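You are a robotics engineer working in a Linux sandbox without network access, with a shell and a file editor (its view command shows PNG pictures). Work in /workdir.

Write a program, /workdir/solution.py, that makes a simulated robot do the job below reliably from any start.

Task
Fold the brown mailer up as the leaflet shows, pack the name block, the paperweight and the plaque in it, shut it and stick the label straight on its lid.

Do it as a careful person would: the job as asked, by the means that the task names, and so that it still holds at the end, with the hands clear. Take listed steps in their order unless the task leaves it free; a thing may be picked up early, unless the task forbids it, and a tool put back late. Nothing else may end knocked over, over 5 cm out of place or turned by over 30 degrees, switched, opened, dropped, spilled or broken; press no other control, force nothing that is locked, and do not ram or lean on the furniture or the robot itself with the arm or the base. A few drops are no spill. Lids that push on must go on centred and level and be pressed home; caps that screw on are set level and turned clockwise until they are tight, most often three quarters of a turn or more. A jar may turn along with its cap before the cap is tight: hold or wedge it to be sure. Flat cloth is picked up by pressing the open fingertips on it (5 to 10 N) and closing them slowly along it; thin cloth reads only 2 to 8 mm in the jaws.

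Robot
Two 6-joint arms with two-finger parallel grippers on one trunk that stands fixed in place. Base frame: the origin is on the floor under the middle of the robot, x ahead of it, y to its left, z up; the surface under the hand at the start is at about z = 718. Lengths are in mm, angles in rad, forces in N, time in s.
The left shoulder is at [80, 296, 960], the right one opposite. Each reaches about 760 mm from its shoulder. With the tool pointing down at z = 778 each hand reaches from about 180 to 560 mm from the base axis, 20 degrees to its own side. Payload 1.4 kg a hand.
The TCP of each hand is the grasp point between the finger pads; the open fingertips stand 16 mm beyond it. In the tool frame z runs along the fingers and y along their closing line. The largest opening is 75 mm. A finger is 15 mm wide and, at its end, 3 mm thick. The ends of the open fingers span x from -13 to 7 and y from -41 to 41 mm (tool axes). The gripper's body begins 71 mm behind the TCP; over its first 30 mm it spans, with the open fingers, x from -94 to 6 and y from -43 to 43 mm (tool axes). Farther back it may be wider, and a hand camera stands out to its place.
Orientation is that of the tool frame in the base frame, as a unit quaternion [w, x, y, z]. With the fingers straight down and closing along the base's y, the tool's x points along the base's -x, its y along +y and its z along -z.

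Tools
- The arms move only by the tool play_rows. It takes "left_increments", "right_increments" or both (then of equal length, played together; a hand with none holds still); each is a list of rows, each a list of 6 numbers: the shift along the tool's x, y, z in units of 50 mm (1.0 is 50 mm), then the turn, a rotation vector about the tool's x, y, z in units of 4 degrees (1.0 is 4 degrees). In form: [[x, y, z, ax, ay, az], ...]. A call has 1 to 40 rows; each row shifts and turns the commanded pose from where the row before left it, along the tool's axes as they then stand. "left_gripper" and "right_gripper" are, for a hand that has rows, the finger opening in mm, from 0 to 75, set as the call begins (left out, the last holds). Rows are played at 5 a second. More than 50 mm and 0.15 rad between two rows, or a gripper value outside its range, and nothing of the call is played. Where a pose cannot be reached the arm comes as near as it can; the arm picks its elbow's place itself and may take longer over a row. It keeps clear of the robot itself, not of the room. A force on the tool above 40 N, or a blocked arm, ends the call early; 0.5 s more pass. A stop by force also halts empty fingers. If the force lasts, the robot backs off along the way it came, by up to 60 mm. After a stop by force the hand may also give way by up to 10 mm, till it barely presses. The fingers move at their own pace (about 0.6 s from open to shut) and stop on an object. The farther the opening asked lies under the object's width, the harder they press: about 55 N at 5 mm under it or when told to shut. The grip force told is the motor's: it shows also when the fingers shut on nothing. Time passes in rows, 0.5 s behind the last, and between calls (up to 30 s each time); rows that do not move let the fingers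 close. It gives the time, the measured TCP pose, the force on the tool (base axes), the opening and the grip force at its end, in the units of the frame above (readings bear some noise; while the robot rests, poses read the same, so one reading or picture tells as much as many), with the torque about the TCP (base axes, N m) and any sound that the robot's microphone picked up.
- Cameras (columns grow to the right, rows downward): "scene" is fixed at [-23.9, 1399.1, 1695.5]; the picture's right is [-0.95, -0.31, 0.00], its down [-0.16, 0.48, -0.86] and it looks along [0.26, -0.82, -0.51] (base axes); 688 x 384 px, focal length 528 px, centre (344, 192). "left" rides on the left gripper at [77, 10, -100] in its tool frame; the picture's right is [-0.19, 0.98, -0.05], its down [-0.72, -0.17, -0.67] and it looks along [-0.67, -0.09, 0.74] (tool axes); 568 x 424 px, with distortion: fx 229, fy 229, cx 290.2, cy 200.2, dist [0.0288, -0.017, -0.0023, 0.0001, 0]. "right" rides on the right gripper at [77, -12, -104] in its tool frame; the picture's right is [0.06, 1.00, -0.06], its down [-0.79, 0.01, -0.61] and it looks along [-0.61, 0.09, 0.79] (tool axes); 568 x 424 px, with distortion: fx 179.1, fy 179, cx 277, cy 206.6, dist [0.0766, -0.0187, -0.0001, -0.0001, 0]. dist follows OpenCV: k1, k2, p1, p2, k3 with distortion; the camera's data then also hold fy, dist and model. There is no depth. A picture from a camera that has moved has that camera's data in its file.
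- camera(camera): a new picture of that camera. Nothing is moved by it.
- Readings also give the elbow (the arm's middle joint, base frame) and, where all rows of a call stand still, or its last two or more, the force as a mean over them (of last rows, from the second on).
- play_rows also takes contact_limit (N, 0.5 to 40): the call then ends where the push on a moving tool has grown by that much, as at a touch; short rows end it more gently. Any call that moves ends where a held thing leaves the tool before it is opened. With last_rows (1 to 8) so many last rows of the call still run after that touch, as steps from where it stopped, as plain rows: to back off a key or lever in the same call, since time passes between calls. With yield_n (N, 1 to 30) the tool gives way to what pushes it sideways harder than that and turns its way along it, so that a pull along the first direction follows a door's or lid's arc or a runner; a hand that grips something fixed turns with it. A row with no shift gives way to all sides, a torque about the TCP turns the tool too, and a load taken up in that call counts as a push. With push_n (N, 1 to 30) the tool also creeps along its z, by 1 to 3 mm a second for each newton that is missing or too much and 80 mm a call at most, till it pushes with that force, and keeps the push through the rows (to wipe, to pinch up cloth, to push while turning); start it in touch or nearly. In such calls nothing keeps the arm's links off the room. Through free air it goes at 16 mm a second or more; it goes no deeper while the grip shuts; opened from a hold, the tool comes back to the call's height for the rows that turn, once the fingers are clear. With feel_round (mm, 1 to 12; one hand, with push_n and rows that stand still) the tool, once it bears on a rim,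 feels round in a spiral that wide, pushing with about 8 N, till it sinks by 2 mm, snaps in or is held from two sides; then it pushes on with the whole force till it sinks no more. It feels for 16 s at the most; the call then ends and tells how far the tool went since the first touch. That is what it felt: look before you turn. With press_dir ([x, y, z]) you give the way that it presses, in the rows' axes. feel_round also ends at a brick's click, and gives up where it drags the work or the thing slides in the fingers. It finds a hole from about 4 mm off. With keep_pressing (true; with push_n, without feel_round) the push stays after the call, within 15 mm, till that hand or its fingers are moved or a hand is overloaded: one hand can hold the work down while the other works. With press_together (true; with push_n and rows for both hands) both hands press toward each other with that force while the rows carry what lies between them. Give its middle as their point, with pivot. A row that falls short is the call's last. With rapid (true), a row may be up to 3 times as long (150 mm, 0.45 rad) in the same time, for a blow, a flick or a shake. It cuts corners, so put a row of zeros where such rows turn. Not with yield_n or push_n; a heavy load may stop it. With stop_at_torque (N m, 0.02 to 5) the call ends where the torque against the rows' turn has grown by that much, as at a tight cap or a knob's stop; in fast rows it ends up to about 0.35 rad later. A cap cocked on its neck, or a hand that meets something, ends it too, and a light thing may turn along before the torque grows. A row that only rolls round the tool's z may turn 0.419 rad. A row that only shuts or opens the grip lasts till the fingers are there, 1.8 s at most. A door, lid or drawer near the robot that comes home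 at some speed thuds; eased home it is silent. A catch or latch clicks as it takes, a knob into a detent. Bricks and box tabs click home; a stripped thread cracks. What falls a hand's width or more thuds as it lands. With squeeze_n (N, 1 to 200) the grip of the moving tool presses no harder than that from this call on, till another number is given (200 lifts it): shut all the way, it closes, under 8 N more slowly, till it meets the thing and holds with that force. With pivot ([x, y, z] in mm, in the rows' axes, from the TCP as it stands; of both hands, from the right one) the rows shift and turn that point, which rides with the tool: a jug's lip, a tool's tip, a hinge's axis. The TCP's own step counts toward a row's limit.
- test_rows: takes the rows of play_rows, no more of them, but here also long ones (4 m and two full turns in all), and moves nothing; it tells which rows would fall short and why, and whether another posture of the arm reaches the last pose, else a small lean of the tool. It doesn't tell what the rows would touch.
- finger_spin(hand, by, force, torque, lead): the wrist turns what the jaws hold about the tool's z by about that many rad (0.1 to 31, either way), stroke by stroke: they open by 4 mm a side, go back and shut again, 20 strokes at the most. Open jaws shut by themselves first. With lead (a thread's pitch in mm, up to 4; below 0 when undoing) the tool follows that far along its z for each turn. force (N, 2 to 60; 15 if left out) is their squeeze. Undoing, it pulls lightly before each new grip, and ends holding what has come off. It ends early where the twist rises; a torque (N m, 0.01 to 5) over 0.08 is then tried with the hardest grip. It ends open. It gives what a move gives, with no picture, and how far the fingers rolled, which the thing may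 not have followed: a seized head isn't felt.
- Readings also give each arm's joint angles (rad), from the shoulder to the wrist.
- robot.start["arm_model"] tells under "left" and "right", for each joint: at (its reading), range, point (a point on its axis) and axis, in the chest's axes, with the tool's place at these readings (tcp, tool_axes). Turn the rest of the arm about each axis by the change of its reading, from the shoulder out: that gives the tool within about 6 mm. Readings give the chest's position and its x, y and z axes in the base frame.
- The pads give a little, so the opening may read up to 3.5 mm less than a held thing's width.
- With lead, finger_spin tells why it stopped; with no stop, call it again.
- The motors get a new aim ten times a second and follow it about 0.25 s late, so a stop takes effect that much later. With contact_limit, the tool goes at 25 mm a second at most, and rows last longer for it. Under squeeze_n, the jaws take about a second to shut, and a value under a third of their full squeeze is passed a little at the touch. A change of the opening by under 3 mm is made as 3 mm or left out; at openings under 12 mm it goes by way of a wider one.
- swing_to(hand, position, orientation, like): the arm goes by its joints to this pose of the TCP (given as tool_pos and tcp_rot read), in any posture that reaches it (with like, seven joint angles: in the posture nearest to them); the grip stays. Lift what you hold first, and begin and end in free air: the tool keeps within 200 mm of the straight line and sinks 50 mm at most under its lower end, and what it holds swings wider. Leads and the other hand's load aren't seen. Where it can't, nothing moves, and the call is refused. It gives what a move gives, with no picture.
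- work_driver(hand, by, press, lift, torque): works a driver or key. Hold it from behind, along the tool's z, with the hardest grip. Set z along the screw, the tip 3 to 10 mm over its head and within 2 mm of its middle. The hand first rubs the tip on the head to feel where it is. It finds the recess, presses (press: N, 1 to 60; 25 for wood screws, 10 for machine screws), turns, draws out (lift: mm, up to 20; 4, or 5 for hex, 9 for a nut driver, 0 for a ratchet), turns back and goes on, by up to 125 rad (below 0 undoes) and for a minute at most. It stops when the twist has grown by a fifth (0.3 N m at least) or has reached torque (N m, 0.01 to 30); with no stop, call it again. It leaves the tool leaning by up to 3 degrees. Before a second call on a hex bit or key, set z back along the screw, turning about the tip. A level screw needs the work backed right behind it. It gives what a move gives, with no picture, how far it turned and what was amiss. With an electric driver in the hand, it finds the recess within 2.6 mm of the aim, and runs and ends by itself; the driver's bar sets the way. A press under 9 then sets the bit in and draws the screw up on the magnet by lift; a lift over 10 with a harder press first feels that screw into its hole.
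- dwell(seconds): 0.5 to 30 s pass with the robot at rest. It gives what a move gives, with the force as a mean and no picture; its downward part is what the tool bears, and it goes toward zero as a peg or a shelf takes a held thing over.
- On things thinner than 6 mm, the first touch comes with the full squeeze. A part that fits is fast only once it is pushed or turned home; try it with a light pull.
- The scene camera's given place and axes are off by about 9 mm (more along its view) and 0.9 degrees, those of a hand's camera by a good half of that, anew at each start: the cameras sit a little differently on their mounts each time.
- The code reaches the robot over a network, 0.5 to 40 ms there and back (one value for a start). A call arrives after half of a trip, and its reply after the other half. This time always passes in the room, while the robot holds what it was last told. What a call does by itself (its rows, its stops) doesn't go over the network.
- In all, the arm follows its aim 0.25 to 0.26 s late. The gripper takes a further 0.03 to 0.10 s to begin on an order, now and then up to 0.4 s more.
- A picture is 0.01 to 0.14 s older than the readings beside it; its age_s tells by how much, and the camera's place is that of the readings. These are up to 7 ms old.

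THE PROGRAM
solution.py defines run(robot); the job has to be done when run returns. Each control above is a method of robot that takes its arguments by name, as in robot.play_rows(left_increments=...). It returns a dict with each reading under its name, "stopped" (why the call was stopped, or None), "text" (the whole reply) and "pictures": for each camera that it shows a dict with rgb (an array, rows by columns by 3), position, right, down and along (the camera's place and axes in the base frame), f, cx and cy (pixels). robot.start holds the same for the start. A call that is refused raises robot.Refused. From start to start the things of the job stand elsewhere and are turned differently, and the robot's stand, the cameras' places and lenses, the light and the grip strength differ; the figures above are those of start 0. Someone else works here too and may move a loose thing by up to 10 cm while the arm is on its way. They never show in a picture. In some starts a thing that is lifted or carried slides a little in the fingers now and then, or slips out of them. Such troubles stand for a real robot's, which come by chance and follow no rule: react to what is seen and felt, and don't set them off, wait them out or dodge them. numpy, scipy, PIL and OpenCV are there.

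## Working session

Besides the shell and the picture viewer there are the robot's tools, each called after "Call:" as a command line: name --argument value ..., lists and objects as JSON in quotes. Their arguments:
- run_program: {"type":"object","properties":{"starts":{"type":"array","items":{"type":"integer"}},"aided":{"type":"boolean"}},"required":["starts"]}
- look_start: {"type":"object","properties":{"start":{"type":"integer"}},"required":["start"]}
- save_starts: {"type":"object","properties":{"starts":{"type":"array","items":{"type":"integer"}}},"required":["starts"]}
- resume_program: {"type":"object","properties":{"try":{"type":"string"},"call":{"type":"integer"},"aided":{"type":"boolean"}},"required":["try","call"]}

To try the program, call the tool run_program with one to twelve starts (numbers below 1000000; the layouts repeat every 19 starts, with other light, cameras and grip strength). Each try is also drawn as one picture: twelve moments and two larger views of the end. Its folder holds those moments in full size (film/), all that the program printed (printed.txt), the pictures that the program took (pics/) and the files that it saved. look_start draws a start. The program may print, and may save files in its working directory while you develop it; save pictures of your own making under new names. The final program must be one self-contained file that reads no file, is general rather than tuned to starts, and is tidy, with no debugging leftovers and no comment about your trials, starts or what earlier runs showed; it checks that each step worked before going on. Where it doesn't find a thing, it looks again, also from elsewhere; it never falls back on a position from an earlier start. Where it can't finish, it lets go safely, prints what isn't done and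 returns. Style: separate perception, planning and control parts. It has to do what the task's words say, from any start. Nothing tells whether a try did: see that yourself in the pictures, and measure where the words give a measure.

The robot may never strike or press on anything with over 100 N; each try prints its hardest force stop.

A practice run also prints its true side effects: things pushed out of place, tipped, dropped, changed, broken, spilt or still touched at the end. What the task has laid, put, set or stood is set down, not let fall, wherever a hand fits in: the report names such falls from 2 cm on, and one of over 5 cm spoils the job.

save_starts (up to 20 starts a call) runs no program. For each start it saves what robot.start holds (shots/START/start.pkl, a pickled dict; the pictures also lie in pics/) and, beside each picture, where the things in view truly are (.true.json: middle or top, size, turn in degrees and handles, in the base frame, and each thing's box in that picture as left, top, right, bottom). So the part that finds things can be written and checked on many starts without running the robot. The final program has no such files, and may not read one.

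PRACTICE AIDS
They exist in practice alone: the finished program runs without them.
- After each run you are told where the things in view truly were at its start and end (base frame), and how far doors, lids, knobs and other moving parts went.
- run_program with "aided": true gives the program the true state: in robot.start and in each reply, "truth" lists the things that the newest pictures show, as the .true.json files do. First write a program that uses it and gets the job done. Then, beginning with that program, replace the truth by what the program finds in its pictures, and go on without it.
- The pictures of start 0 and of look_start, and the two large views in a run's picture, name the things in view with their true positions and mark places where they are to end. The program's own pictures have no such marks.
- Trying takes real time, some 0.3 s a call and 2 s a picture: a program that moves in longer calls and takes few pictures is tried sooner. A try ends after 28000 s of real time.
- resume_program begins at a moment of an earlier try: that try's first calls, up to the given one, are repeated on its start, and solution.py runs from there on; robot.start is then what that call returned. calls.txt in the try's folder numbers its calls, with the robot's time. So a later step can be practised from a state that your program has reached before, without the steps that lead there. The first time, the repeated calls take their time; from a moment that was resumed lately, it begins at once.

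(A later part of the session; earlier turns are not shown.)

```bash
cd /workdir && cat tools/devjob.py tools/full.py tools/f.sh tools/ed.py tools/l.py
```

```text
"""development only: runs the job with logging; AID replaces the inspection's result by the truth"""
import sys; sys.path.insert(0,'/workdir/tools')
from harness import *
from job import *
import traceback
I=lambda p:str(np.round(p).astype(int).tolist()).replace(' ','')
AB={n:''.join(w[0] for w in n.split()) for n in HINGES}
def true_frame(t): return level([*t['centre'][:2],t['yaw']],t['centre'][2])
def main(robot,AID=False,resume=None,until=None,patch=None,most=None,split=()):
    spy=Spy(robot); job=Job(spy); b=spy.belief=job.belief; eyes,arms,sc=job.eyes,job.arms,job.scene; D={'G':np.eye(4),'last':{}}; t0=time.time(); out=[]
    def tangles(): return {n:spy.truth[n]['now'] for n in HINGES if n in spy.truth}
    def tbox(): return D['G']@true_frame(spy.truth['brown mailer'])
    def err():
        if 'brown mailer' not in spy.truth: return ''
        e=place_of(inv(tbox())@b.box); a=tangles()
        return f"err{I(np.r_[e,b.box[2,3]-tbox()[2,3]])} "+' '.join(f'{AB[n]}{b.angles[n]-a[n]:+.0f}' for n in a if abs(b.angles[n]-a[n])>(9 if n[-3:] in('top','ner') else 5))
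    def state():
        a=tangles() or b.angles; m=spy.truth.get('brown mailer'); o=' '.join(f'{AB[n]}{v:.0f}' for n,v in a.items() if abs(v-D['last'].get(n,0))>1.5); D['last'].update({n:v for n,v in a.items() if abs(v-D['last'].get(n,0))>1.5})
        return (I([*m['centre'][:2],m['yaw']])+(f" tilt{m['tilt']}" if m['tilt'] else '') if m else I(b.state[PLACE]))+' '+o
    def wrapm(obj,name,pre=None,post=None):
        f=getattr(obj,name)
        def g(*a,**k):
            if pre: pre(*a,**k)
            try: r=f(*a,**k)
            except Setback as e:
                if not hasattr(e,'seen'): e.seen=1; spy.log('!!',spy.n,str(e)[:60],'@',' '.join(f'{x.name}:{x.lineno}' for x in traceback.extract_tb(e.__traceback__)[1:] if x.name not in('g','act','go','play'))); out.append(f'!{spy.n} {str(e)[:40]}')
                raise
            if post: post(r,*a,**k)
            return r
        setattr(obj,name,g)
    def tag(t): return lambda *a,**k: setattr(spy,'tag',t+' '+job.steps[0].name)
    def truth_in():
        T=tbox(); b.reset(PLACE,place_of(T),(1.5,1.5,.5))
        for n,v in tangles().items(): b.reset([FOLDS[HINGES.index(n)]],v,1 if abs(v)>1 else .1)
    def inspected(r,*a,**k):
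        e='' if AID else err()
        if AID: truth_in()
        spy.log('  =',spy.n,f"t{spy.r['clock']:.0f}",state(),e)
    def surveyed(r):
        if 'brown mailer' in spy.truth: D['G']=b.box@inv(true_frame(spy.truth['brown mailer']))
        spy.log('survey',spy.n,state(),I(b.state[PLACE]),'feeder',I(sc.feeder),*[n[:3]+I(p)+ierr(n) for n,p in sc.items.items()])
    def ierr(n):
        if n not in spy.truth: return ''
        e=sc.items[n]-place_of(D['G']@true_frame(spy.truth[n])); e[2]=wrap(e[2],180)*(n!='paperweight'); return 'e'+I(e)
    def inbox(n):
        if n not in spy.truth: return ''
        T=inv(true_frame(spy.truth['brown mailer']))@true_frame(spy.truth[n]); return f"{n[:3]}{I(np.r_[T[:3,3],place_of(T)[2],spy.truth[n]['tilt']])}"
    def save(step):
        pickle.dump((b.state,b.covariance,{k:v for k,v in vars(sc).items() if k!='belief'},{k:getattr(arms,k) for k in('command','goal','lag')},len(job.steps),D,spy.truth,spy.n),open(f'at{spy.n}.pkl','wb'))
        spy.log('STEP',22-len(job.steps),step.name,'@',spy.n); out.append(f'{22-len(job.steps)}')
        if until and until in step.name: raise KeyboardInterrupt
    def desc(way): return ' + '.join(f"{r.hand[0]}{r.mirror:+d} {r.action.__name__}{[a for a in r.arguments if np.isscalar(a)]} r{r.risk}" for r in way)
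    wrapm(eyes,'inspect',tag('inspect'),inspected); wrapm(eyes,'survey',tag('survey'),surveyed)
    wrapm(eyes,'glance',tag('glance'),lambda r,h:spy.log('   glance',spy.n,h[0],err()))
    os.makedirs('meant',exist_ok=True); wrapm(b,'track_mailer',lambda v,m,d:pickle.dump(m,open('meant/%04d.pkl'%spy.n,'wb')),lambda r,v,m,d:r or spy.log('!!',spy.n,'lost',d,len(v)))
    wrapm(eyes,'locate_item',tag('item')); wrapm(eyes,'locate_label',tag('label'))
    wrapm(eyes,'spot_item',None,lambda r,n,*a:spy.log('   spot',spy.n,n,r is not None,I(sc.items[n]),ierr(n)))
    wrapm(job,'complete',save); wrapm(job,'advance'); wrapm(job,'fold',lambda w:(spy.log('  fold',spy.n,desc(w)),out.append('.')))
    wrapm(job,'stick_label',lambda w:spy.log('  label',spy.n,desc(w)))
    wrapm(job,'carry',lambda n,p,pl,d:spy.log('  carry',spy.n,n,p.hand[0],I(pl),'>',I(place_of(d))),lambda r,n,*a:spy.log('   put',spy.n,inbox(n)))
    wrapm(job.planner,'best_handle',None,lambda r,p,t:(spy.log('  move',spy.n,desc([r[1]]),I(r[1].arguments[0]),I(r[2][-1]),f'{len(r[2])}/{len(p)}'),out.append('m')))
    def after(name,kw):
        m=spy.truth.get('brown mailer'); M=inv(tbox()) if m else inv(b.box); a=tangles(); o=''
        for h in HANDS:
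            if h+'_increments' in kw:
                r=Reading(spy.r,h); tip=apply(M@b.tool(r),fingertip()); o+=f" {h[0]}{I(tip)} d{I(tip-apply(M@arms.goal[h].pose,fingertip()))} F{I(M[:3,:3]@r.force)} g{r.gap:.0f}"
        cur={**a,**({'x':m['centre'][0],'y':m['centre'][1],'yaw':m['yaw'],'tilt':m['tilt']} if m else {})}; L=D.setdefault('fine',{})
        ch={n:v for n,v in cur.items() if abs(v-L.get(n,0))>1.5}; L.update(ch)
        print(spy.n,name[:2],o,*[f'{AB.get(n,n)}{v:.0f}' for n,v in ch.items()],file=fine,flush=True)
    fine=open('fine.txt','w'); spy.after=after
    if most:
        import job as J; J.MOST_TRIES=most
    play0=arms.play
    def play(stops,step=25,hold=0,**o):
        names=[f.name for f in traceback.extract_stack()]
        if not any(n in split for n in names[-3:]): return play0(stops,step,hold,**o)
        k=max(1,len(stops)//4)
        for i in range(0,len(stops),k): play0(stops[i:i+k],step,hold*(i+k>=len(stops)),**o)
    arms.play=play
    if patch: patch(job,spy,locals())
    try:
        if resume:
            st,cov,scv,av,n,D0,tr,spy.n=pickle.load(open('/workdir/runs/'+resume+'.pkl','rb')); b.state,b.covariance=st,cov; vars(sc).update(scv); vars(arms).update(av); D.update(D0); spy.truth={**tr,**spy.truth}
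            job.peelings=job.planner.peelings(); job.steps=job_steps(job.peelings)[-n:]
            while job.steps: job.complete(job.steps[0]); del job.steps[0]
        else: job.do()
        job.steps=[Step('end',*[0]*4)]; out.append('DONE')
    except Setback as e: out.append(f'STOP {e}')
    except KeyboardInterrupt: pass
    except Exception: spy.log(traceback.format_exc()); out.append('CRASH '+traceback.format_exc()[-300:])
    for h in HANDS:
        with suppress(Setback): arms.park(h)
    D['last']={}; end=' '.join([state(),*map(inbox,[*ITEMS,'label'])]); spy.log('END',' '.join(out),end,f"n{spy.n} sim{spy.r['clock']:.0f} real{time.time()-t0:.0f}")
import sys; sys.path.insert(0,'/workdir/tools')
from devjob import main
def run(robot): main(robot,most=3)
#!/bin/bash
# f.sh run from to
awk -v a=$2 -v b=$3 '$1>=a && $1<=b' /workdir/runs/$1/fine.txt | sed 's/ pl  / /'
def sub(f,a,b,n=1):
    f='/workdir/src/'+f+'.py' if '/' not in f else f
    s=open(f).read(); assert a in s,(f,a); open(f,'w').write(s.replace(a,b) if n==0 else s.replace(a,b,n))
def between(f,a,b,new):
    """replaces from the start of a up to (not including) b; b None: to the end"""
    f='/workdir/src/'+f+'.py' if '/' not in f else f
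    s=open(f).read(); i=s.index(a); j=len(s) if b is None else s.index(b,i+1); open(f,'w').write(s[:i]+new+s[j:])
import sys,glob,re
lo=int(sys.argv[2]) if len(sys.argv)>2 else 0
for d in sorted(glob.glob('/workdir/runs/'+sys.argv[1]+'*')):
    o='== '+d.split('/')[-1]; last=None; step=0
    for l in open(d+'/log.txt'):
        l=l.strip()
        if l.startswith('STEP'): step=int(l.split()[1])
        if step<lo or l.startswith(('glance','spot','END','survey')): continue
        if l.startswith('STEP'): o+=f'\nS{step}@{l.split()[-1]}'; continue
        l=re.sub(r'^fold (\d+) (\S+) \w+(\[.*?\]) r\d+( \+ \S+ \w+\[.*\] (r\d+))?',lambda m:f'F{m[1]} {m[2]}{m[3]}{m[5] or ""}'.replace("'front'",'').replace("'back'",'').replace(', ',','),l)
        l=re.sub(r'^move (\d+) (\S+) (\w)\S+.* r\d+ (\S+) (\S+) .*',r'M\1 \2\4>\5',l)
        l=re.sub(r'stopped in row (\d+) \((\w)\w+ hand\): the force.* at (\d+ N).*',r'\2 row\1 \3',l); l=re.sub(r'a move ended early.*@','early @',l); l=re.sub(r'(fold|expect|advance|move_mailer):\d+ ?','',l)
        l=re.sub(r'the (\w)\w+ (\w+) leant on something, up to',r'\1 \2',l); l=l.replace('the finger slipped off the edge','slip')
        l=re.sub(r'^= \d+ t\d+ ','=',l)
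        if l.startswith('='):
            p=l.split()[0]
            if p==last: l='='+l[len(p):]
            last=p
        key=re.sub(r'\d+','',l)
        if l[0] in '!>' and key in re.sub(r'\d+','',o[-250:]) or l=='=' and o.endswith('='): continue
        o+=' '+l[:90]
    print(o)
```

```bash
cd /workdir && cat src/motion.py src/hands.py
```

```text
from route import *

# ======================================================================================================
# Control: moving the arms
# ======================================================================================================

Key = namedtuple('Key', 'pose force', defaults=[np.zeros(3)])
PARKED = {hand: forward(hand, np.array([.25 * SIDE[hand], -.25, 1.85, 1.3, 0, 0]))[0] for hand in HANDS}


def placed(key, origin, mirror):
    """A key that was given in a thing's frame (or in each of many), in the robot's."""
    T = origin * [mirror, 1, 1, 1]
    return Key(T @ key.pose * [1, mirror, 1, 1], T[..., :3, :3] @ key.force)


def between(a, b, share):
    return Key(blend(a.pose, b.pose, share), a.force + share * (b.force - a.force))


def subdivide(start, stops, step, turning):
    """Puts enough keys between the stops, each a dict by hand, for all hands to move in small steps."""
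    rows = []
    for stop in stops:
        count = 1 + int(max(max(norm(key.pose[:3, 3] - start[hand].pose[:3, 3]) / step,
                                norm(rotvec(key.pose[:3, :3] @ start[hand].pose[:3, :3].T)) / turning
                                + norm(key.force - start[hand].force) / 8) for hand, key in stop.items()))
        rows += [{hand: between(start[hand], key, (i + 1) / count) for hand, key in stop.items()}
                 for i in range(count)]
        start = stop
    return rows


class Arms:
    """Takes the tools to true poses, with forces at the fingertips."""

    def __init__(self, robot, belief, obstacles):
        self.robot, self.belief = robot, belief
        self.reading = {hand: Reading(robot.start, hand) for hand in HANDS}
        self.obstacles = obstacles
        self.command, self.goal, self.lag, self.loads = {}, {}, {}, {}
        self.clicks = 0
        self.rebase()

    def call(self, control, **arguments):
        try:
            reply = getattr(self.robot, control)(**arguments)
        except self.robot.Refused as refusal:
            raise Setback(f'the robot refused: {refusal}') from refusal
        self.clicks += reply['text'].count('click')
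        if 'clock' in reply:
            self.reading = {hand: Reading(reply, hand) for hand in HANDS}
        return reply

    def pose(self, hand):
        return self.belief.tool(self.reading[hand])

    def balls(self, hand):
        return balls(hand, inverse(hand, self.pose(hand))[0], self.reading[hand].gap)

    def view(self, hand):
        return View(self.call('camera', camera=hand)['pictures'][hand], self.reading[hand])

    def rebase(self):
        for hand, reading in self.reading.items():
            self.command[hand], self.goal[hand] = Key(reading.pose), Key(self.pose(hand))
            self.lag[hand] = reading.joints, np.zeros(6)

    def synchronise(self):
        """Rows are relative; one absolute move makes the commanded poses exactly known."""
        for hand, (T, _) in self.command.items():
            self.call('swing_to', hand=hand, position=T[:3, 3].tolist(),
                      orientation=np.roll(Rotation.from_matrix(T[:3, :3]).as_quat(), 1).tolist())

    def order(self, hand, key):
        """The pose to command for a key, allowing for the arm's errors, softness and friction."""
        q = self.belief.joints_for(hand, key.pose)
        before, lag = self.lag[hand]
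        self.lag[hand] = q, np.clip(lag + 1.5 * (q - before), -JOINT_LAG, JOINT_LAG)
        q = loaded(hand, q, key.force) + self.lag[hand][1]
        return Key(forward(hand, np.clip(q, LIMITS[0] + .01, LIMITS[1] - .01))[0])

    def send(self, rows, options):
        increments = {hand + '_increments': [] for hand in rows[0]}
        for row in rows:
            for hand, key in row.items():
                move = inv(self.command[hand].pose) @ key.pose
                increments[hand + '_increments'].append(
                    np.r_[move[:3, 3] / 50, rotvec(move[:3, :3]) / (4 * DEG)].tolist())
            self.command.update(row)
        return self.call('play_rows', **increments, **options)

    def play(self, stops, step=25, hold=0, **options):
        """Moves through stops, each a dict of keys by hand, and rests for some rows at the last.

        It goes on after a harmless stop: card that leaves the fingers, or a peak in a force that was meant."""
        hands = list(stops[0])
        peaks = 2 * any(stop[hand].force.any() for stop in [self.goal, *stops] for hand in hands)
        rows = [{hand: self.order(hand, key) for hand, key in row.items()}
                for row in subdivide(self.goal, stops + stops[-1:] * hold, step, .12)]
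        self.goal.update(stops[-1])
        while rows := subdivide(self.command, rows, 49, .145):
            reply = self.send(rows[:40], options)
            if not reply['stopped'] and 'short by' not in reply['text']:
                rows = rows[40:]
                continue
            stop = re.search(r'row (\d+).*(held thing|the force)', reply['text'])
            peaks -= bool(stop) and stop[2] == 'the force'
            if not stop or peaks < 0 or any(hand in self.loads for hand in hands):
                self.rebase()
                raise Setback(f'a move ended early ({reply["stopped"] or "out of reach"})')
            rows = rows[min(int(stop[1]), len(rows)) - 1:]
            self.command.update(rows[0])
            self.synchronise()

    def travel(self, hand, T, gap=None):
        """Goes to a pose on a way that keeps the arm and its load clear of everything."""
        other_arm, solids = self.balls(OTHER[hand]), self.obstacles()
        grip = {} if gap is None else {hand + '_gripper': gap}
        if grip and gap < self.reading[hand].gap - 10:
            self.play([{hand: self.goal[hand]}], **grip)

        def room(q):
            arm = balls(hand, q, self.reading[hand].gap if gap is None else gap)
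            least = np.minimum(clearance(*arm, solids), apart(arm, other_arm) - 10)
            if hand in self.loads:
                least = np.minimum(least, clearance(apply(forward(hand, q)[0], self.loads[hand]), 0, solids))
            return least

        for berth in (20, 8):
            path = find_route(inverse(hand, self.goal[hand].pose)[0], inverse(hand, T)[0], room, berth)
            if path is not None:
                poses = forward(hand, resample(path, joint_distance(path[1:], path[:-1]), 24))[0]
                return self.play([{hand: Key(pose)} for pose in poses[1:]], 45, **grip)
        raise Setback(f'no free way for the {hand} hand')

    def is_parked(self, hand):
        return np.allclose(PARKED[hand], self.goal[hand].pose)

    def park(self, hand):
        if not self.is_parked(hand):
            self.travel(hand, PARKED[hand], 75)
from motion import *

# ======================================================================================================
# Control: looking round, and working in a thing's frame
# ======================================================================================================

SURVEY_JOINTS = ((-.25, -.1, 1.85, 1.42), (-.25, -.25, 1.85, 1.15), (.7, -.25, 1.85, 1.15), (.45, .15, 1.55, 1.42),
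                 (-.9, -.1, 1.85, 1.3), (.1, .3, 1.3, 1.2), (.9, .1, 1.6, 1.4), (-1.4, -.1, 1.85, 1.3))
TABLE_FRICTION, SOFTNESS = .58, .25
CAMERA_PLACE = np.array([77, 0, -102.])


def azimuth_to_shoulder(hand, point):
    return np.arctan2(*(SHOULDER[hand] - point)[1::-1]) / DEG


def aimed_at(target, distance, R, aim=22):
    """The pose in which a tool's camera has the target clear of the fingers."""
    return frame(R, target - R @ (CAMERA_PLACE + distance * turn(1, -aim * DEG)[:, 2]))


class Eyes:
    """Takes the hands' cameras to where they see what is needed."""

    def __init__(self, arms, scene):
        self.arms, self.scene, self.belief = arms, scene, scene.belief

    def within_reach(self, hand, poses, berth=20):
        q, margin = inverse(hand, poses)
        arm = balls(hand, q, 75)
        return (margin > .12) & (clearance(*arm, self.scene.obstacles()) > berth) & (
            apart(arm, self.arms.balls(OTHER[hand])) > 15 + berth)

    def look_at(self, hand, target, distance, azimuth=None, lean=0):
        """A picture of the target, from as near to that side as the arm allows."""
        azimuth = azimuth_to_shoulder(hand, target) if azimuth is None else azimuth
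        choices = sorted(product(range(-120, 121, 20), (0, 15, 30, 45), (0, -35, 35, -70, 70), (1, 1.25, 1.6)),
                         key=lambda c: abs(c[0]) + 1.5 * abs(c[1] - lean) + abs(c[2]) / 2 + 150 * c[3])
        poses = np.array([aimed_at(target, distance * farther, leaning(azimuth + swing, by, azimuth + swing + roll))
                          for swing, by, roll, farther in choices])
        possible = self.within_reach(hand, poses)
        if not possible.any():
            return None
        self.arms.travel(hand, poses[possible.argmax()], 75)
        return self.arms.view(hand)

    def look_round(self, postures):
        views = []
        for azimuth, *pitches in postures:
            for hand in HANDS:
                self.arms.travel(hand, forward(hand, np.array([-SIDE[hand] * azimuth, *pitches, 0, 0]))[0], 75)
                views.append(self.arms.view(hand))
                self.belief.see_fingertips(views[-1])
        return views

    def survey(self):
        """Finds everything on the table."""
        views = []
        for postures, enough in ((SURVEY_JOINTS[:4], 1), (SURVEY_JOINTS[4:], .7), (SURVEY_JOINTS[2:6], 0)):
            views += self.look_round(postures)
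            first = self.belief.discover_mailer(views[4:])
            if first is None:
                continue
            for view in reversed(views):
                if view is not first:
                    self.belief.refind_mailer(view, 50)
            if self.scene.find_fixtures(views, enough):
                self.calibrate()
                self.scene.find_fixtures(views, 0)
                if all([self.scene.find_item(name, views) for name in ITEMS]):
                    return
        raise Setback('the mailer, the label or a thing to be packed is nowhere to be seen')

    def calibrate(self):
        """Learns the arms' errors from pictures of the flat blank in postures that differ widely."""
        random, middle = np.random.default_rng(0), apply(self.belief.box, (0, 50, 0))
        for hand in HANDS:
            self.arms.park(OTHER[hand])
            home = azimuth_to_shoulder(hand, middle)
            poses = np.array([aimed_at(middle + random.normal(0, 40, 3) * [1, 1, 0], random.uniform(190, 280),
                                       leaning(*random.uniform((-80, 0, -90), (80, 50, 90)) + [home, 0, home]))
                              for _ in range(400)])
            poses = poses[self.within_reach(hand, poses, 45)]
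            q = inverse(hand, poses)[0]
            chosen = [norm(q - q.mean(0)).argmin()]
            while len(chosen) < 6:
                chosen.append(norm(q[:, None] - q[chosen]).min(1).argmax())
            for i in sorted(chosen, key=lambda i: q[i, 5]):
                self.arms.travel(hand, poses[i], 75)
                view = self.arms.view(hand)
                self.belief.see_fingertips(view)
                self.belief.see_mailer(view)

    def glance(self, hand):
        if not self.belief.confirm_mailer(self.arms.view(hand)):
            raise Setback('the mailer has moved')

    def views_of(self, target, distance):
        """Pictures from both sides and from the front, as far as the arms can get them."""
        views = []
        for hand in sorted(HANDS, key=self.arms.is_parked):
            for azimuth in (150, 95):
                try:
                    self.arms.park(OTHER[hand])
                    views.append(self.look_at(hand, target, distance, azimuth * SIDE[hand], 15))
                except Setback:
                    self.arms.synchronise()
        return [view for view in views if view]

    def inspect(self, intent):
        """Measures the mailer's place and folds anew."""
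        self.arms.synchronise()
        self.scene.intent = intent
        meant = self.scene.meant_shape()
        for doubt in (1, 2, 3):
            views = self.views_of(apply(level(meant[:3], self.belief.table), (0, 20, 40)), 210 + 50 * doubt)
            if views and self.belief.track_mailer(views, meant, doubt):
                self.scene.intent = {}
                return
        raise Setback('the mailer cannot be made out')

    def locate_item(self, name):
        """Finds an item anew: where it last was, or else anywhere."""
        for postures in (SURVEY_JOINTS[:4], SURVEY_JOINTS, ()):
            spot = level(self.scene.items[name], self.belief.table)[:3, 3]
            hand = min(HANDS, key=lambda hand: norm(SHOULDER[hand] - spot))
            self.arms.park(OTHER[hand])
            view = self.look_at(hand, spot, 240)
            if view and self.spot_item(name, view, 130, .45) is not None:
                return
            self.scene.find_item(name, self.look_round(postures))
        raise Setback(f'the {name} is nowhere to be seen')

    def locate_label(self, hand):
        T = level(self.scene.feeder, self.belief.table + FEEDER_HEIGHT)
        for distance, swing in ((190, 0), (240, 50), (240, -50)):
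            view = self.look_at(hand, T[:3, 3], distance, self.scene.feeder[2] - 90 + swing)
            if view:
                found, share = measure_label(self.belief, view, T, (10, 10, 4, 1, 1, 10))
                if share > .7:
                    self.scene.feeder = place_of(found)
                    return
        raise Setback('there is no label on the feeder')

    def spot_item(self, name, view, reach, enough):
        """An item's frame as seen from the hand's present posture, or None."""
        item, steps, places = ITEMS[name], np.arange(-reach, reach + 1, 8), [self.scene.items[name]]
        if self.scene.find_item(name, [view], places[0][:2] + grid(steps, steps)):
            places += [self.scene.items[name] + swing * Z for swing in range(0, 720 // item.corner_count, 30)]
        T, share = measure_item(self.belief, view, item, places)
        self.scene.items[name] = place_of(T) if share > enough else places[0]
        return T if share > enough else None


class Hand:
    """One hand at work in a thing's frame, which a mirror of -1 turns left for right."""

    def __init__(self, eyes, name, mirror=1, partner=None, origin=None):
        self.eyes, self.arms, self.name, self.mirror, self.partner = eyes, eyes.arms, name, mirror, partner
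        self.origin = eyes.belief.box if origin is None else origin
        self.gripping = self.engaged = False
        self.earlier_clicks = self.arms.clicks

    @property
    def angles(self):
        return self.eyes.belief.angles if self.mirror > 0 else swap_sides(self.eyes.belief.angles)

    def reach(self, key, gap=None):
        self.arms.travel(self.name, placed(key, self.origin, self.mirror).pose, gap)
        self.engaged = True

    def look(self):
        self.eyes.glance(self.name)
        self.origin = self.eyes.belief.box

    def go(self, *keys, gap=None, braced=False, **options):
        """With braced, the partner takes up most of the sideways force."""
        stops = [{self.name: placed(key, self.origin, self.mirror)} for key in keys]
        if braced:
            holding = self.arms.goal[self.partner]
            for stop in stops:
                stop[self.partner] = Key(holding.pose, holding.force * Z - stop[self.name].force * [.7, .7, 0])
        if gap is not None:
            options[self.name + '_gripper'] = gap
            self.gripping &= gap == 0
        self.arms.play(stops or [{self.name: self.arms.goal[self.name]}], **options)

    def grip(self, squeeze, least, most):
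        self.gripping = True
        self.go(gap=0, hold=5, squeeze_n=squeeze)
        self.expect(least <= self.arms.reading[self.name].gap <= most, 'the fingers missed their hold')

    def holds(self):
        return self.gripping and self.arms.reading[self.name].gap > 10

    def release(self, gap):
        self.arms.loads.pop(self.name, None)
        self.go(gap=gap, hold=3)

    def drag(self, path):
        """Takes the mailer along a path of places: carried if it is gripped, else slid under the fingers."""
        held = self.arms.goal[self.name]
        poses = level(path, 2 * self.gripping) @ inv(level(path[0], 0)) @ held.pose
        tips = apply(poses, [fingertip(side * self.arms.reading[self.name].gap / 2) for side in (-1, 1)])
        friction = TABLE_FRICTION * -held.force[2] * unit(np.gradient(tips, axis=0)).mean(1)
        rise = 0
        for some in np.array_split(range(len(path)), len(path) // 5 + 1):
            self.arms.play([{self.name: Key(shift(0, 0, rise) @ poses[i], held.force + friction[i])} for i in some])
            rise += 0 if self.gripping else self.excess()

    def wait(self, seconds):
        self.arms.call('dwell', seconds=seconds)

    def heard_click(self):
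        return self.arms.clicks > self.earlier_clicks

    def miss(self):
        """From where the fingertips should be to where they are."""
        return apply(self.arms.pose(self.name), fingertip()) - apply(self.arms.goal[self.name].pose, fingertip())

    def excess(self):
        """How much higher the hand should be, to press no harder than it is meant to."""
        return np.clip((self.arms.reading[self.name].force + self.arms.goal[self.name].force)[2] * SOFTNESS, -4, 4)

    def feel_height(self):
        self.origin = shift(0, 0, self.excess()) @ self.origin

    @staticmethod
    def expect(condition, trouble):
        if not condition:
            raise Setback(trouble)

    def leave(self):
        if self.engaged:
            self.engaged = False
            T = self.arms.goal[self.name].pose
            self.arms.play([{self.name: Key(T)}])
            if self.gripping:
                self.release(min(self.arms.reading[self.name].gap + 20, 75))
            self.arms.play([{self.name: Key(shift(0, 0, up) @ T @ shift(0, 0, -back))}
                            for up, back in ((5, 0), (30, 5), (35, 30))], squeeze_n=200)


class ItemHand(Hand):
    """A hand on its way to a loose item."""

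    def __init__(self, eyes, name, item, place):
        super().__init__(eyes, name, origin=level(place, eyes.belief.table))
        self.item, self.planned = item, place

    def look(self):
        seen = self.eyes.spot_item(self.item, self.arms.view(self.name), 32, .68)
        if seen is None:
            return
        change = place_of(seen) - self.planned
        change[2] = wrap(change[2], 180) * (ITEMS[self.item].corner_count == 4)
        self.expect(norm(change) < 25, f'the {self.item} has moved')
        self.origin = level(self.planned + change, seen[2, 3])


class LabelHand(Hand):
    """A hand on its way to the label feeder."""

    def __init__(self, eyes, name):
        super().__init__(eyes, name, origin=level(eyes.scene.feeder, eyes.belief.table + FEEDER_HEIGHT))

    def look(self):
        T, share = measure_label(self.eyes.belief, self.arms.view(self.name), self.origin, (10, 10, 4, 1, 1, 10))
        if share > .6:
            self.origin = level(place_of(T), T[2, 3])
```

```bash
cd /workdir && tools/f.sh 103_start60 85 112; grep -n "pry" dev/acts.py | head -20; ls runs | tail -50 | tr '\n' ' '
```

```text
86 r[19,-30,151] d[-2,-1,0] F[0,-1,-1] g0
87 r[-6,-38,31] d[3,0,-1] F[1,1,-1] g0
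89 r[-7,-40,-1] d[2,-2,-2] F[-1,-1,9] g0
90 r[-9,-41,-2] d[1,-3,-4] F[0,-1,22] g0
91 l[-333,270,280] d[-2,1,0] F[-2,-1,-2] g40
92 l[-8,250,37] d[2,0,1] F[1,1,0] g40
94 l[-10,247,5] d[0,0,-1] F[0,1,13] g40
95 l[-10,248,5] d[0,0,-2] F[-3,-1,7] g40
96 l[-12,234,6] d[-2,-6,-1] F[0,13,8] g41 r[-9,-38,-1] d[1,1,-3] F[-1,-9,19] g0
97 l[-11,239,5] d[-1,-1,-2] F[-1,1,8] g40 r[-8,-41,-2] d[1,-2,-4] F[-1,-1,22] g0
98 l[-12,237,5] d[-2,-4,-2] F[2,7,9] g40 r[-8,-39,-1] d[1,-1,-3] F[-2,-8,19] g0
99 l[-11,221,83] d[-1,-5,-2] F[3,7,0] g41 r[-9,-39,-1] d[1,-1,-3] F[1,-7,20] g0 b10 l14 t5
100 l[-10,253,41] d[0,1,0] F[-4,-2,1] g40 r[-9,-41,-2] d[0,-2,-4] F[1,-1,21] g0 b0 l1 t1
101 l[-10,279,31] d[-1,1,1] F[-5,-5,2] g0
102 l[-14,230,26] d[-4,-5,1] F[-1,-3,1] g0
103 l[-12,69,178] d[-3,-2,0] F[4,2,0] g0
104 l[-10,233,38] d[-1,2,0] F[-4,-4,2] g0
105 l[-13,23,115] d[-3,-2,-1] F[3,1,-1] g0
106 l[-9,160,37] d[1,2,-1] F[-2,-1,2] g0
107 l[-10,94,20] d[0,0,-3] F[4,3,-3] g0
108 l[-21,16,12] d[-12,0,-12] F[-1,0,1] g0
109 dw 
110 l[-10,109,45] d[0,0,0] F[-3,-2,1] g0
111 l[-11,230,47] d[-2,1,1] F[-4,-5,1] g0
112 l[-12,230,48] d[-2,1,1] F[-3,-4,2] g0
081_start51 081_start52 081_start54 081_start56 082_start38 082_start43 082_start46 082_start48 083_start38 083_start46 084_start38 085_start38 085_start39 085_start41 085_start42 085_start43 085_start45 085_start46 085_start48 086_start41 086_start43 086_start45 086_start46 087_start38 087_start41 087_start43 087_start45 087_start46 087_start48 088_start46 089_start46 090_start43 091_start43 092_start43 093_start43 094_start43 095_start43 096_start43 097_start43 098_start43 099_start43 100_start43 101_start43 102_start43 103_start57 103_start58 103_start60 103_start61 103_start64 103_start65 
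```

```bash
cd /workdir && ls runs/087_start43 runs/085_start43; ls /tmp | head -40; grep -n "def pry" -A22 dev/*.py | head -80; git -C /workdir log --oneline 2>/dev/null | head
```

```text
runs/085_start43:
at156.pkl
at175.pkl
at247.pkl
at266.pkl
at285.pkl
at328.pkl
at44.pkl
at71.pkl
calls.txt
film
film.png
fine.txt
log.txt
obs
pics
printed.txt
solution.py

runs/087_start43:
at126.pkl
at177.pkl
at197.pkl
at217.pkl
at279.pkl
at299.pkl
at352.pkl
at405.pkl
at44.pkl
at76.pkl
calls.txt
film
film.png
fine.txt
log.txt
obs
pics
printed.txt
solution.py
a.py
all.pkl
b.py
bash_jobs.1000
bash_tool_bc2dff22-a2bb-4a4c-ac77-551bb448553c
c.py
c1.py
cal.py
cal2.py
cal3.py
e.py
errs.pkl
f.py
ims0.pkl
ims1.pkl
ims44.pkl
ims47.pkl
index.pkl
k.py
line_io_timeout_responses
p0.txt
p1.txt
pk.py
s1.py
s2.py
s3.py
s4.py
s5.py
s6.py
s7.py
scene_080_start38.pkl
scene_080_start41.pkl
scene_081_start39.pkl
scene_081_start40.pkl
scene_081_start42.pkl
scene_081_start43.pkl
scene_081_start44.pkl
scene_081_start47.pkl
scene_081_start48.pkl
scene_081_start50.pkl
```

```bash
cd /workdir && for r in runs/08[5-9]_* runs/09[0-3]_*; do echo "== $r"; grep -A4 "fold_back" $r/log.txt | grep -v glance | cut -c1-110 | head -7; done 2>/dev/null | head -120
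```

```text
== runs/085_start38
fold 106 r+1 fold_back[15] r1 + l+1 pin[18] r0
= 132 t346 [354,76,-168] b81 l20
STEP 3 fold the front wall @ 132
== runs/085_start39
fold 168 l-1 fold_back[0] r0 + r-1 pin[18] r0
= 194 t463 [355,-29,-12] f24 b83 l23
STEP 3 fold the front wall @ 194
== runs/085_start41
fold 92 l-1 fold_back[30] r2 + r-1 pin[18] r0
!! 108 the finger slipped off the edge @ fold:79 fold_back:138 pry:109 expect:195
= 114 t258 [436,-41,-27] f24
fold 114 l-1 fold_back[30] r2 + r-1 pin[18] r1
!! 130 the finger slipped off the edge @ fold:79 fold_back:138 pry:109 expect:195
= 136 t303 [410,-62,-27]
fold 136 l-1 fold_back[30] r2 + r-1 pin[18] r0
== runs/085_start42
fold 107 l-1 fold_back[15] r1 + r-1 pin[18] r0
= 133 t363 [395,100,-16] f23 b84 l20
STEP 3 fold the front wall @ 133
== runs/085_start43
fold 82 r+1 fold_back[30] r2 + l+1 pin[18] r0
= 108 t305 [382,96,-175]
fold 108 r+1 fold_back[30] r2 + l+1 pin[18] r1
!! 124 the finger slipped off the edge @ fold:79 fold_back:138 pry:109 expect:195
= 130 t350 [369,133,-175]
fold 130 r+1 fold_back[15] r1 + l+1 pin[18] r0
= 156 t419 [370,134,-175] b81 l19
== runs/085_start45
fold 135 r+1 fold_back[15] r1 + l+1 pin[18] r0
= 161 t419 [364,9,-179] f23 b81 l20
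STEP 3 fold the front wall @ 161
== runs/085_start46
fold 69 r+1 fold_back[15] r1 + l+1 pin[18] r0
= 95 t236 [458,61,169]
fold 95 r+1 fold_back[15] r1 + l+1 pin[18] r1
= 121 t306 [454,94,168]
fold 121 r+1 fold_back[0] r0 + l+1 pin[18] r0
= 147 t378 [453,96,169] b82 l24 t-2
STEP 3 fold the front wall @ 147
== runs/085_start48
fold 145 r+1 fold_back[15] r1 + l+1 pin[18] r0
= 171 t412 [376,52,-171]
fold 171 r+1 fold_back[30] r2 + l+1 pin[18] r0
= 197 t483 [376,53,-171]
fold 197 r+1 fold_back[15] r1 + l+1 pin[18] r1
> 212 stopped in row 3 (left hand): the force on the tool passed its limit at 40 N (the readings are from afte
!! 216 a move ended early (stopped in row 3 (left hand): the force @ fold:79 fold_back:147
== runs/086_start41
fold 74 l-1 fold_back[30] r2 + r-1 pin[20] r0
!! 92 the finger slipped off the edge @ fold:79 fold_back:147 pry:110 expect:198
= 98 t223 [435,-39,-28]
fold 98 l-1 fold_back[30] r2 + r-1 pin[20] r1
!! 116 the finger slipped off the edge @ fold:79 fold_back:147 pry:110 expect:198
= 122 t270 [436,-39,-28] b2 l5
fold 122 l-1 fold_back[30] r2 + r-1 pin[20] r0
== runs/086_start43
fold 87 r+1 fold_back[0] r0 + l+1 pin[20] r0
= 140 t320 [431,140,-166] b82 l-2
STEP 3 fold the front wall @ 140
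== runs/086_start45
fold 98 r+1 fold_back[30] r2 + l+1 pin[20] r0
!! 116 the finger slipped off the edge @ fold:79 fold_back:147 pry:110 expect:198
= 122 t304 [364,9,-178]
fold 122 r+1 fold_back[30] r2 + l+1 pin[20] r1
!! 140 the finger slipped off the edge @ fold:79 fold_back:147 pry:110 expect:198
= 146 t345 [364,8,-178]
fold 146 r+1 fold_back[30] r2 + l+1 pin[20] r0
== runs/086_start46
fold 73 r+1 fold_back[15] r1 + l+1 pin[20] r0
!! 91 the finger slipped off the edge @ fold:79 fold_back:147 pry:110 expect:198
= 97 t214 [458,58,168]
fold 97 r+1 fold_back[0] r0 + l+1 pin[20] r0
= 150 t296 [458,62,168] b82 l-2 rbe-4 lbe-4
STEP 3 fold the front wall @ 150
== runs/087_start38
fold 136 r+1 fold_back[30] r2 + l+1 pin[20] r0
> 162 the left forearm leant on something, up to 11 N
> 163 the left forearm leant on something, up to 9 N
== runs/087_start41
fold 77 l-1 fold_back[30] r2 + r-1 pin[20] r0
!! 97 the finger slipped off the edge @ fold:79 fold_back:150 pry:112 expect:201
= 103 t226 [435,-39,-28]
fold 103 l-1 fold_back[30] r2 + r-1 pin[20] r1
!! 123 the finger slipped off the edge @ fold:79 fold_back:150 pry:112 expect:201
= 129 t276 [435,-39,-28]
fold 129 l-1 fold_back[30] r2 + r-1 pin[20] r0
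== runs/087_start43
fold 91 r+1 fold_back[15] r1 + l+1 pin[20] r0
> 115 the left forearm leant on something, up to 11 N
> 117 the left forearm leant on something, up to 8 N
== runs/087_start45
fold 104 r+1 fold_back[0] r0 + l+1 pin[20] r0
!! 124 the finger slipped off the edge @ fold:79 fold_back:150 pry:112 expect:201
= 130 t311 [359,27,172]
fold 130 r+1 fold_back[0] r0 + l+1 pin[20] r1
!! 150 the finger slipped off the edge @ fold:79 fold_back:150 pry:112 expect:201
= 156 t353 [359,42,174]
fold 156 r+1 fold_back[0] r0 + l+1 pin[20] r0
== runs/087_start46
fold 76 r+1 fold_back[15] r1 + l+1 pin[20] r0
= 111 t266 [458,59,168] b84 l-15 rbe-10 lbe-10
STEP 1 fold the front wall @ 111
== runs/087_start48
fold 105 r+1 fold_back[30] r2 + l+1 pin[20] r1
> 121 stopped in row 2 (left hand): the force on the tool passed its limit at 40 N (the readings are from afte
!! 125 a move ended early (stopped in row 2 (left hand): the force @ fold:79 fold_back:150 pry:111
= 131 t304 [327,-42,-146] l6
fold 131 r+1 fold_back[30] r2 + l+1 pin[20] r0
> 139 the right forearm leant on something, up to 14 N
> 139 stopped in row 27 (right hand): the arm was blocked; the commanded pose is now the measured one
== runs/088_start46
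== runs/089_start46
== runs/090_start43
== runs/091_start43
== runs/092_start43
== runs/093_start43
```

```bash
cd /workdir && g(){ echo "== $1"; tools/f.sh $1 $2 $3 | cut -c1-130; }; g 085_start38 113 122; g 087_start46 85 98; g 087_start43 100 112; g 087_start41 86 97; grep -n "def " dev/acts.py
```

```text
== 085_start38
113 r[9,248,37] d[0,-3,1] F[0,1,2] g40
115 r[9,248,7] d[1,-1,1] F[-1,2,15] g40
116 l[9,-37,0] d[-1,0,-2] F[0,-5,19] g0 r[10,240,8] d[1,-2,1] F[1,4,3] g40
117 l[8,-37,0] d[-1,0,-2] F[1,-2,16] g0 r[11,196,127] d[2,-4,1] F[-3,4,0] g40 b13 l29 t6
118 l[9,-37,-1] d[-1,-1,-2] F[-1,-1,18] g0 r[10,248,64] d[2,-1,1] F[3,0,1] g40 b0 l6 t0
119 r[11,279,29] d[2,-1,0] F[4,-2,2] g0
120 r[9,227,24] d[0,-3,2] F[3,0,1] g0 b4 l16
121 r[11,101,159] d[2,0,0] F[0,1,-2] g0 b51 l26 tilt5
122 r[11,18,34] d[2,1,2] F[3,7,7] g0 b137 l13 rbe-4 tilt0
== 087_start46
86 r[11,249,5] d[1,1,-1] F[3,3,21] g40
87 r[11,249,7] d[1,1,-3] F[-3,0,6] g40
88 l[10,-33,-2] d[0,5,-4] F[1,-7,19] g0 r[12,237,9] d[2,-5,-1] F[3,12,4] g41
89 l[10,-37,-3] d[0,1,-4] F[1,-1,18] g0 r[13,241,7] d[3,-1,-3] F[0,3,13] g40
90 l[9,-36,-2] d[0,3,-4] F[-4,-4,20] g0 r[13,239,7] d[3,-2,-2] F[1,7,11] g40
91 l[10,-36,-3] d[0,2,-5] F[1,-2,19] g0 r[13,195,128] d[3,-3,0] F[1,3,-1] g40 b14 l29 t5
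92 l[10,-37,-3] d[0,1,-5] F[0,-1,19] g0 r[12,250,63] d[2,2,-1] F[-3,-2,-2] g40 b0 l6 t0
93 r[11,279,30] d[1,0,0] F[-1,1,3] g0
94 r[12,236,25] d[2,-1,-1] F[-1,1,-3] g0 b3 l14
95 r[11,72,178] d[1,-1,-1] F[3,4,0] g0 b66 l26 t3
96 r[10,233,38] d[0,1,-1] F[1,0,2] g0 b31 l11 t1
97 r[12,27,117] d[2,0,0] F[3,3,1] g0 b94 l19
98 r[12,161,37] d[2,1,-1] F[0,0,1] g0 b47 l11
== 087_start43
101 r[11,247,7] d[-2,0,1] F[-1,2,13] g40
102 r[10,247,8] d[-2,0,0] F[-1,0,6] g40
103 l[12,-38,0] d[2,1,-2] F[3,-10,18] g0 r[11,236,9] d[-1,-4,1] F[1,14,6] g41
104 l[11,-40,-1] d[1,-1,-2] F[1,-3,17] g0 r[11,240,7] d[-1,-1,-1] F[-3,3,11] g40
105 l[11,-40,-1] d[1,-1,-2] F[3,-5,17] g0 r[11,238,8] d[-1,-2,0] F[2,6,7] g40
106 l[12,-40,-1] d[2,-1,-2] F[-1,-6,24] g0 r[11,191,129] d[-1,-6,2] F[3,1,-1] g40 l3
107 l[11,-41,-1] d[2,-2,-2] F[-1,-2,22] g0 r[13,246,62] d[0,-1,-1] F[-3,-1,-2] g40 l6
108 r[8,277,31] d[-4,-1,2] F[2,0,2] g0
109 r[11,232,25] d[-1,-2,1] F[-2,2,-2] g0 b3 l14
110 r[8,68,179] d[-3,-3,2] F[3,2,0] g0 b68 l25 t4
111 r[8,231,39] d[-4,1,3] F[2,-1,3] g0 b32 l11 t1
112 r[9,22,117] d[-3,-3,2] F[2,4,1] g0 b96 l18
== 087_start41
87 l[-11,248,7] d[-1,-1,-1] F[1,1,11] g40
88 l[-11,247,7] d[-1,-1,-1] F[1,2,9] g40
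89 l[-13,234,8] d[-3,-7,0] F[-4,11,8] g41 r[-9,-38,-1] d[0,0,-3] F[-4,-9,17] g0
90 l[-12,240,7] d[-2,-2,-1] F[-3,1,10] g40 r[-10,-40,-2] d[0,-2,-4] F[0,-2,19] g0
91 l[-13,238,7] d[-3,-3,-1] F[1,6,11] g40 r[-10,-39,-1] d[0,-1,-4] F[0,-5,22] g0
92 l[-20,181,127] d[-10,-17,0] F[1,1,0] g40 r[-10,-40,-1] d[0,-1,-3] F[0,-3,20] g0
93 l[-12,249,65] d[-2,1,2] F[-4,-2,1] g40 r[-10,-41,-2] d[0,-3,-4] F[1,-1,18] g0
94 l[-12,249,65] d[-2,1,2] F[-4,-2,0] g40
95 l[-28,258,121] d[-3,1,-1] F[0,-1,-2] g40
96 r[-9,-38,2] d[1,0,0] F[2,3,-2] g0
97 r[-9,-47,65] d[1,-1,-1] F[0,0,-2] g0
4:def quiet(f,*a):
6:def other(h): return 'left' if h=='right' else 'right'
7:def G(h,g): return {h[0]+'g':g}
10:    def __init__(s,M,name,shift,roll,gap=28):
13:    def key(s,f,r,a,push=0,lift=0,dz=0,du=0,down=0):
17:    def at(s): return [1,s.roll*(s.gap/2 if s.gap else -2.5),16]
18:    def where(s,c,h):
20:def pin_keys(M,p,z,x,f=22):
23:def now(c,n): return c.truth[n]['now'] if n in c.truth else np.nan
24:def duo(c,h,keys,pin,share=.5,**kw):
27:def flick(c,h,C,name,R,f1,pre,load,pin,a=7,late=None):
36:def world(c,skip=()):
40:def transit(c,h,key,gap=None):
43:    def room(Q):
52:def boxpose(M,x,y,yaw): return frame(rot([0,0,yaw*DEG]),[x,y,M[2,3]])
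53:def carry(c,h,N,x=30,roll=1,lift=12):
59:def park(c,h): transit(c,h,frame(DOWN,[300,300*SIDE[h],900]))
60:def ori(az,le,ro,k=1):
63:def at(p,R,e=END): return frame(R,np.asarray(p,float)-R@np.asarray(e,float))
64:def pin2(c,h,M,x=25,y=0,f=10,gap=50,le=35):
67:def ear(c,h,name,f1=143,hold=8):
70:    def K(f,r=36,off=5,load=0):
78:def unpin(c,h):
80:def hold_ears(c,h,M):
89:def both_ears(c,h,M):
95:def hold_wall(c,h,M):
98:def let_go(c,h,gap=30):
100:def raise_side(c,h,M,pin):
108:def roll_side(c,h,M):
119:def flick(c,h,C,name,R,f1,pre,load,pin,a=7,late=None,share=.7):
129:def raise_side(c,h,M,pin):
137:def tuck_key(M,k,lid,t,pitch=None,beta=45,r=26,x=45,gap=0):
143:def wing(c,h,f1=155,hold=8):
146:    def K(f,r=34,off=5,load=0):
154:def hold_front(c,h,x=45,le=35,F=9):
157:def wing(c,h,f1=158,hold=8):
160:    def K(f,r=30,off=5,load=0,lid=None):
169:def shut(c,h):
171:    def K(f,off=4,load=0,s=82):
182:def wing(c,h,hold=8):
185:    def K(f,r=30,off=3,load=0,lid=None):
197:def tuck(c,h):
199:    def K(l,t,F=0,r=30):
204:def pinch(c,h):
214:def shut(c,h):
216:    def K(f,off=0,load=0,g=g):
226:def wing1(c,h):
228:    def K(f):
235:def wing2(c,h,hold=8):
245:def let_go(c,h,gap=30):
247:def let_go(c,h,gap=30):
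249:def shut(c,h):
251:    def K(f,off=0,load=0,g=g,pitch=None,a=None):
```

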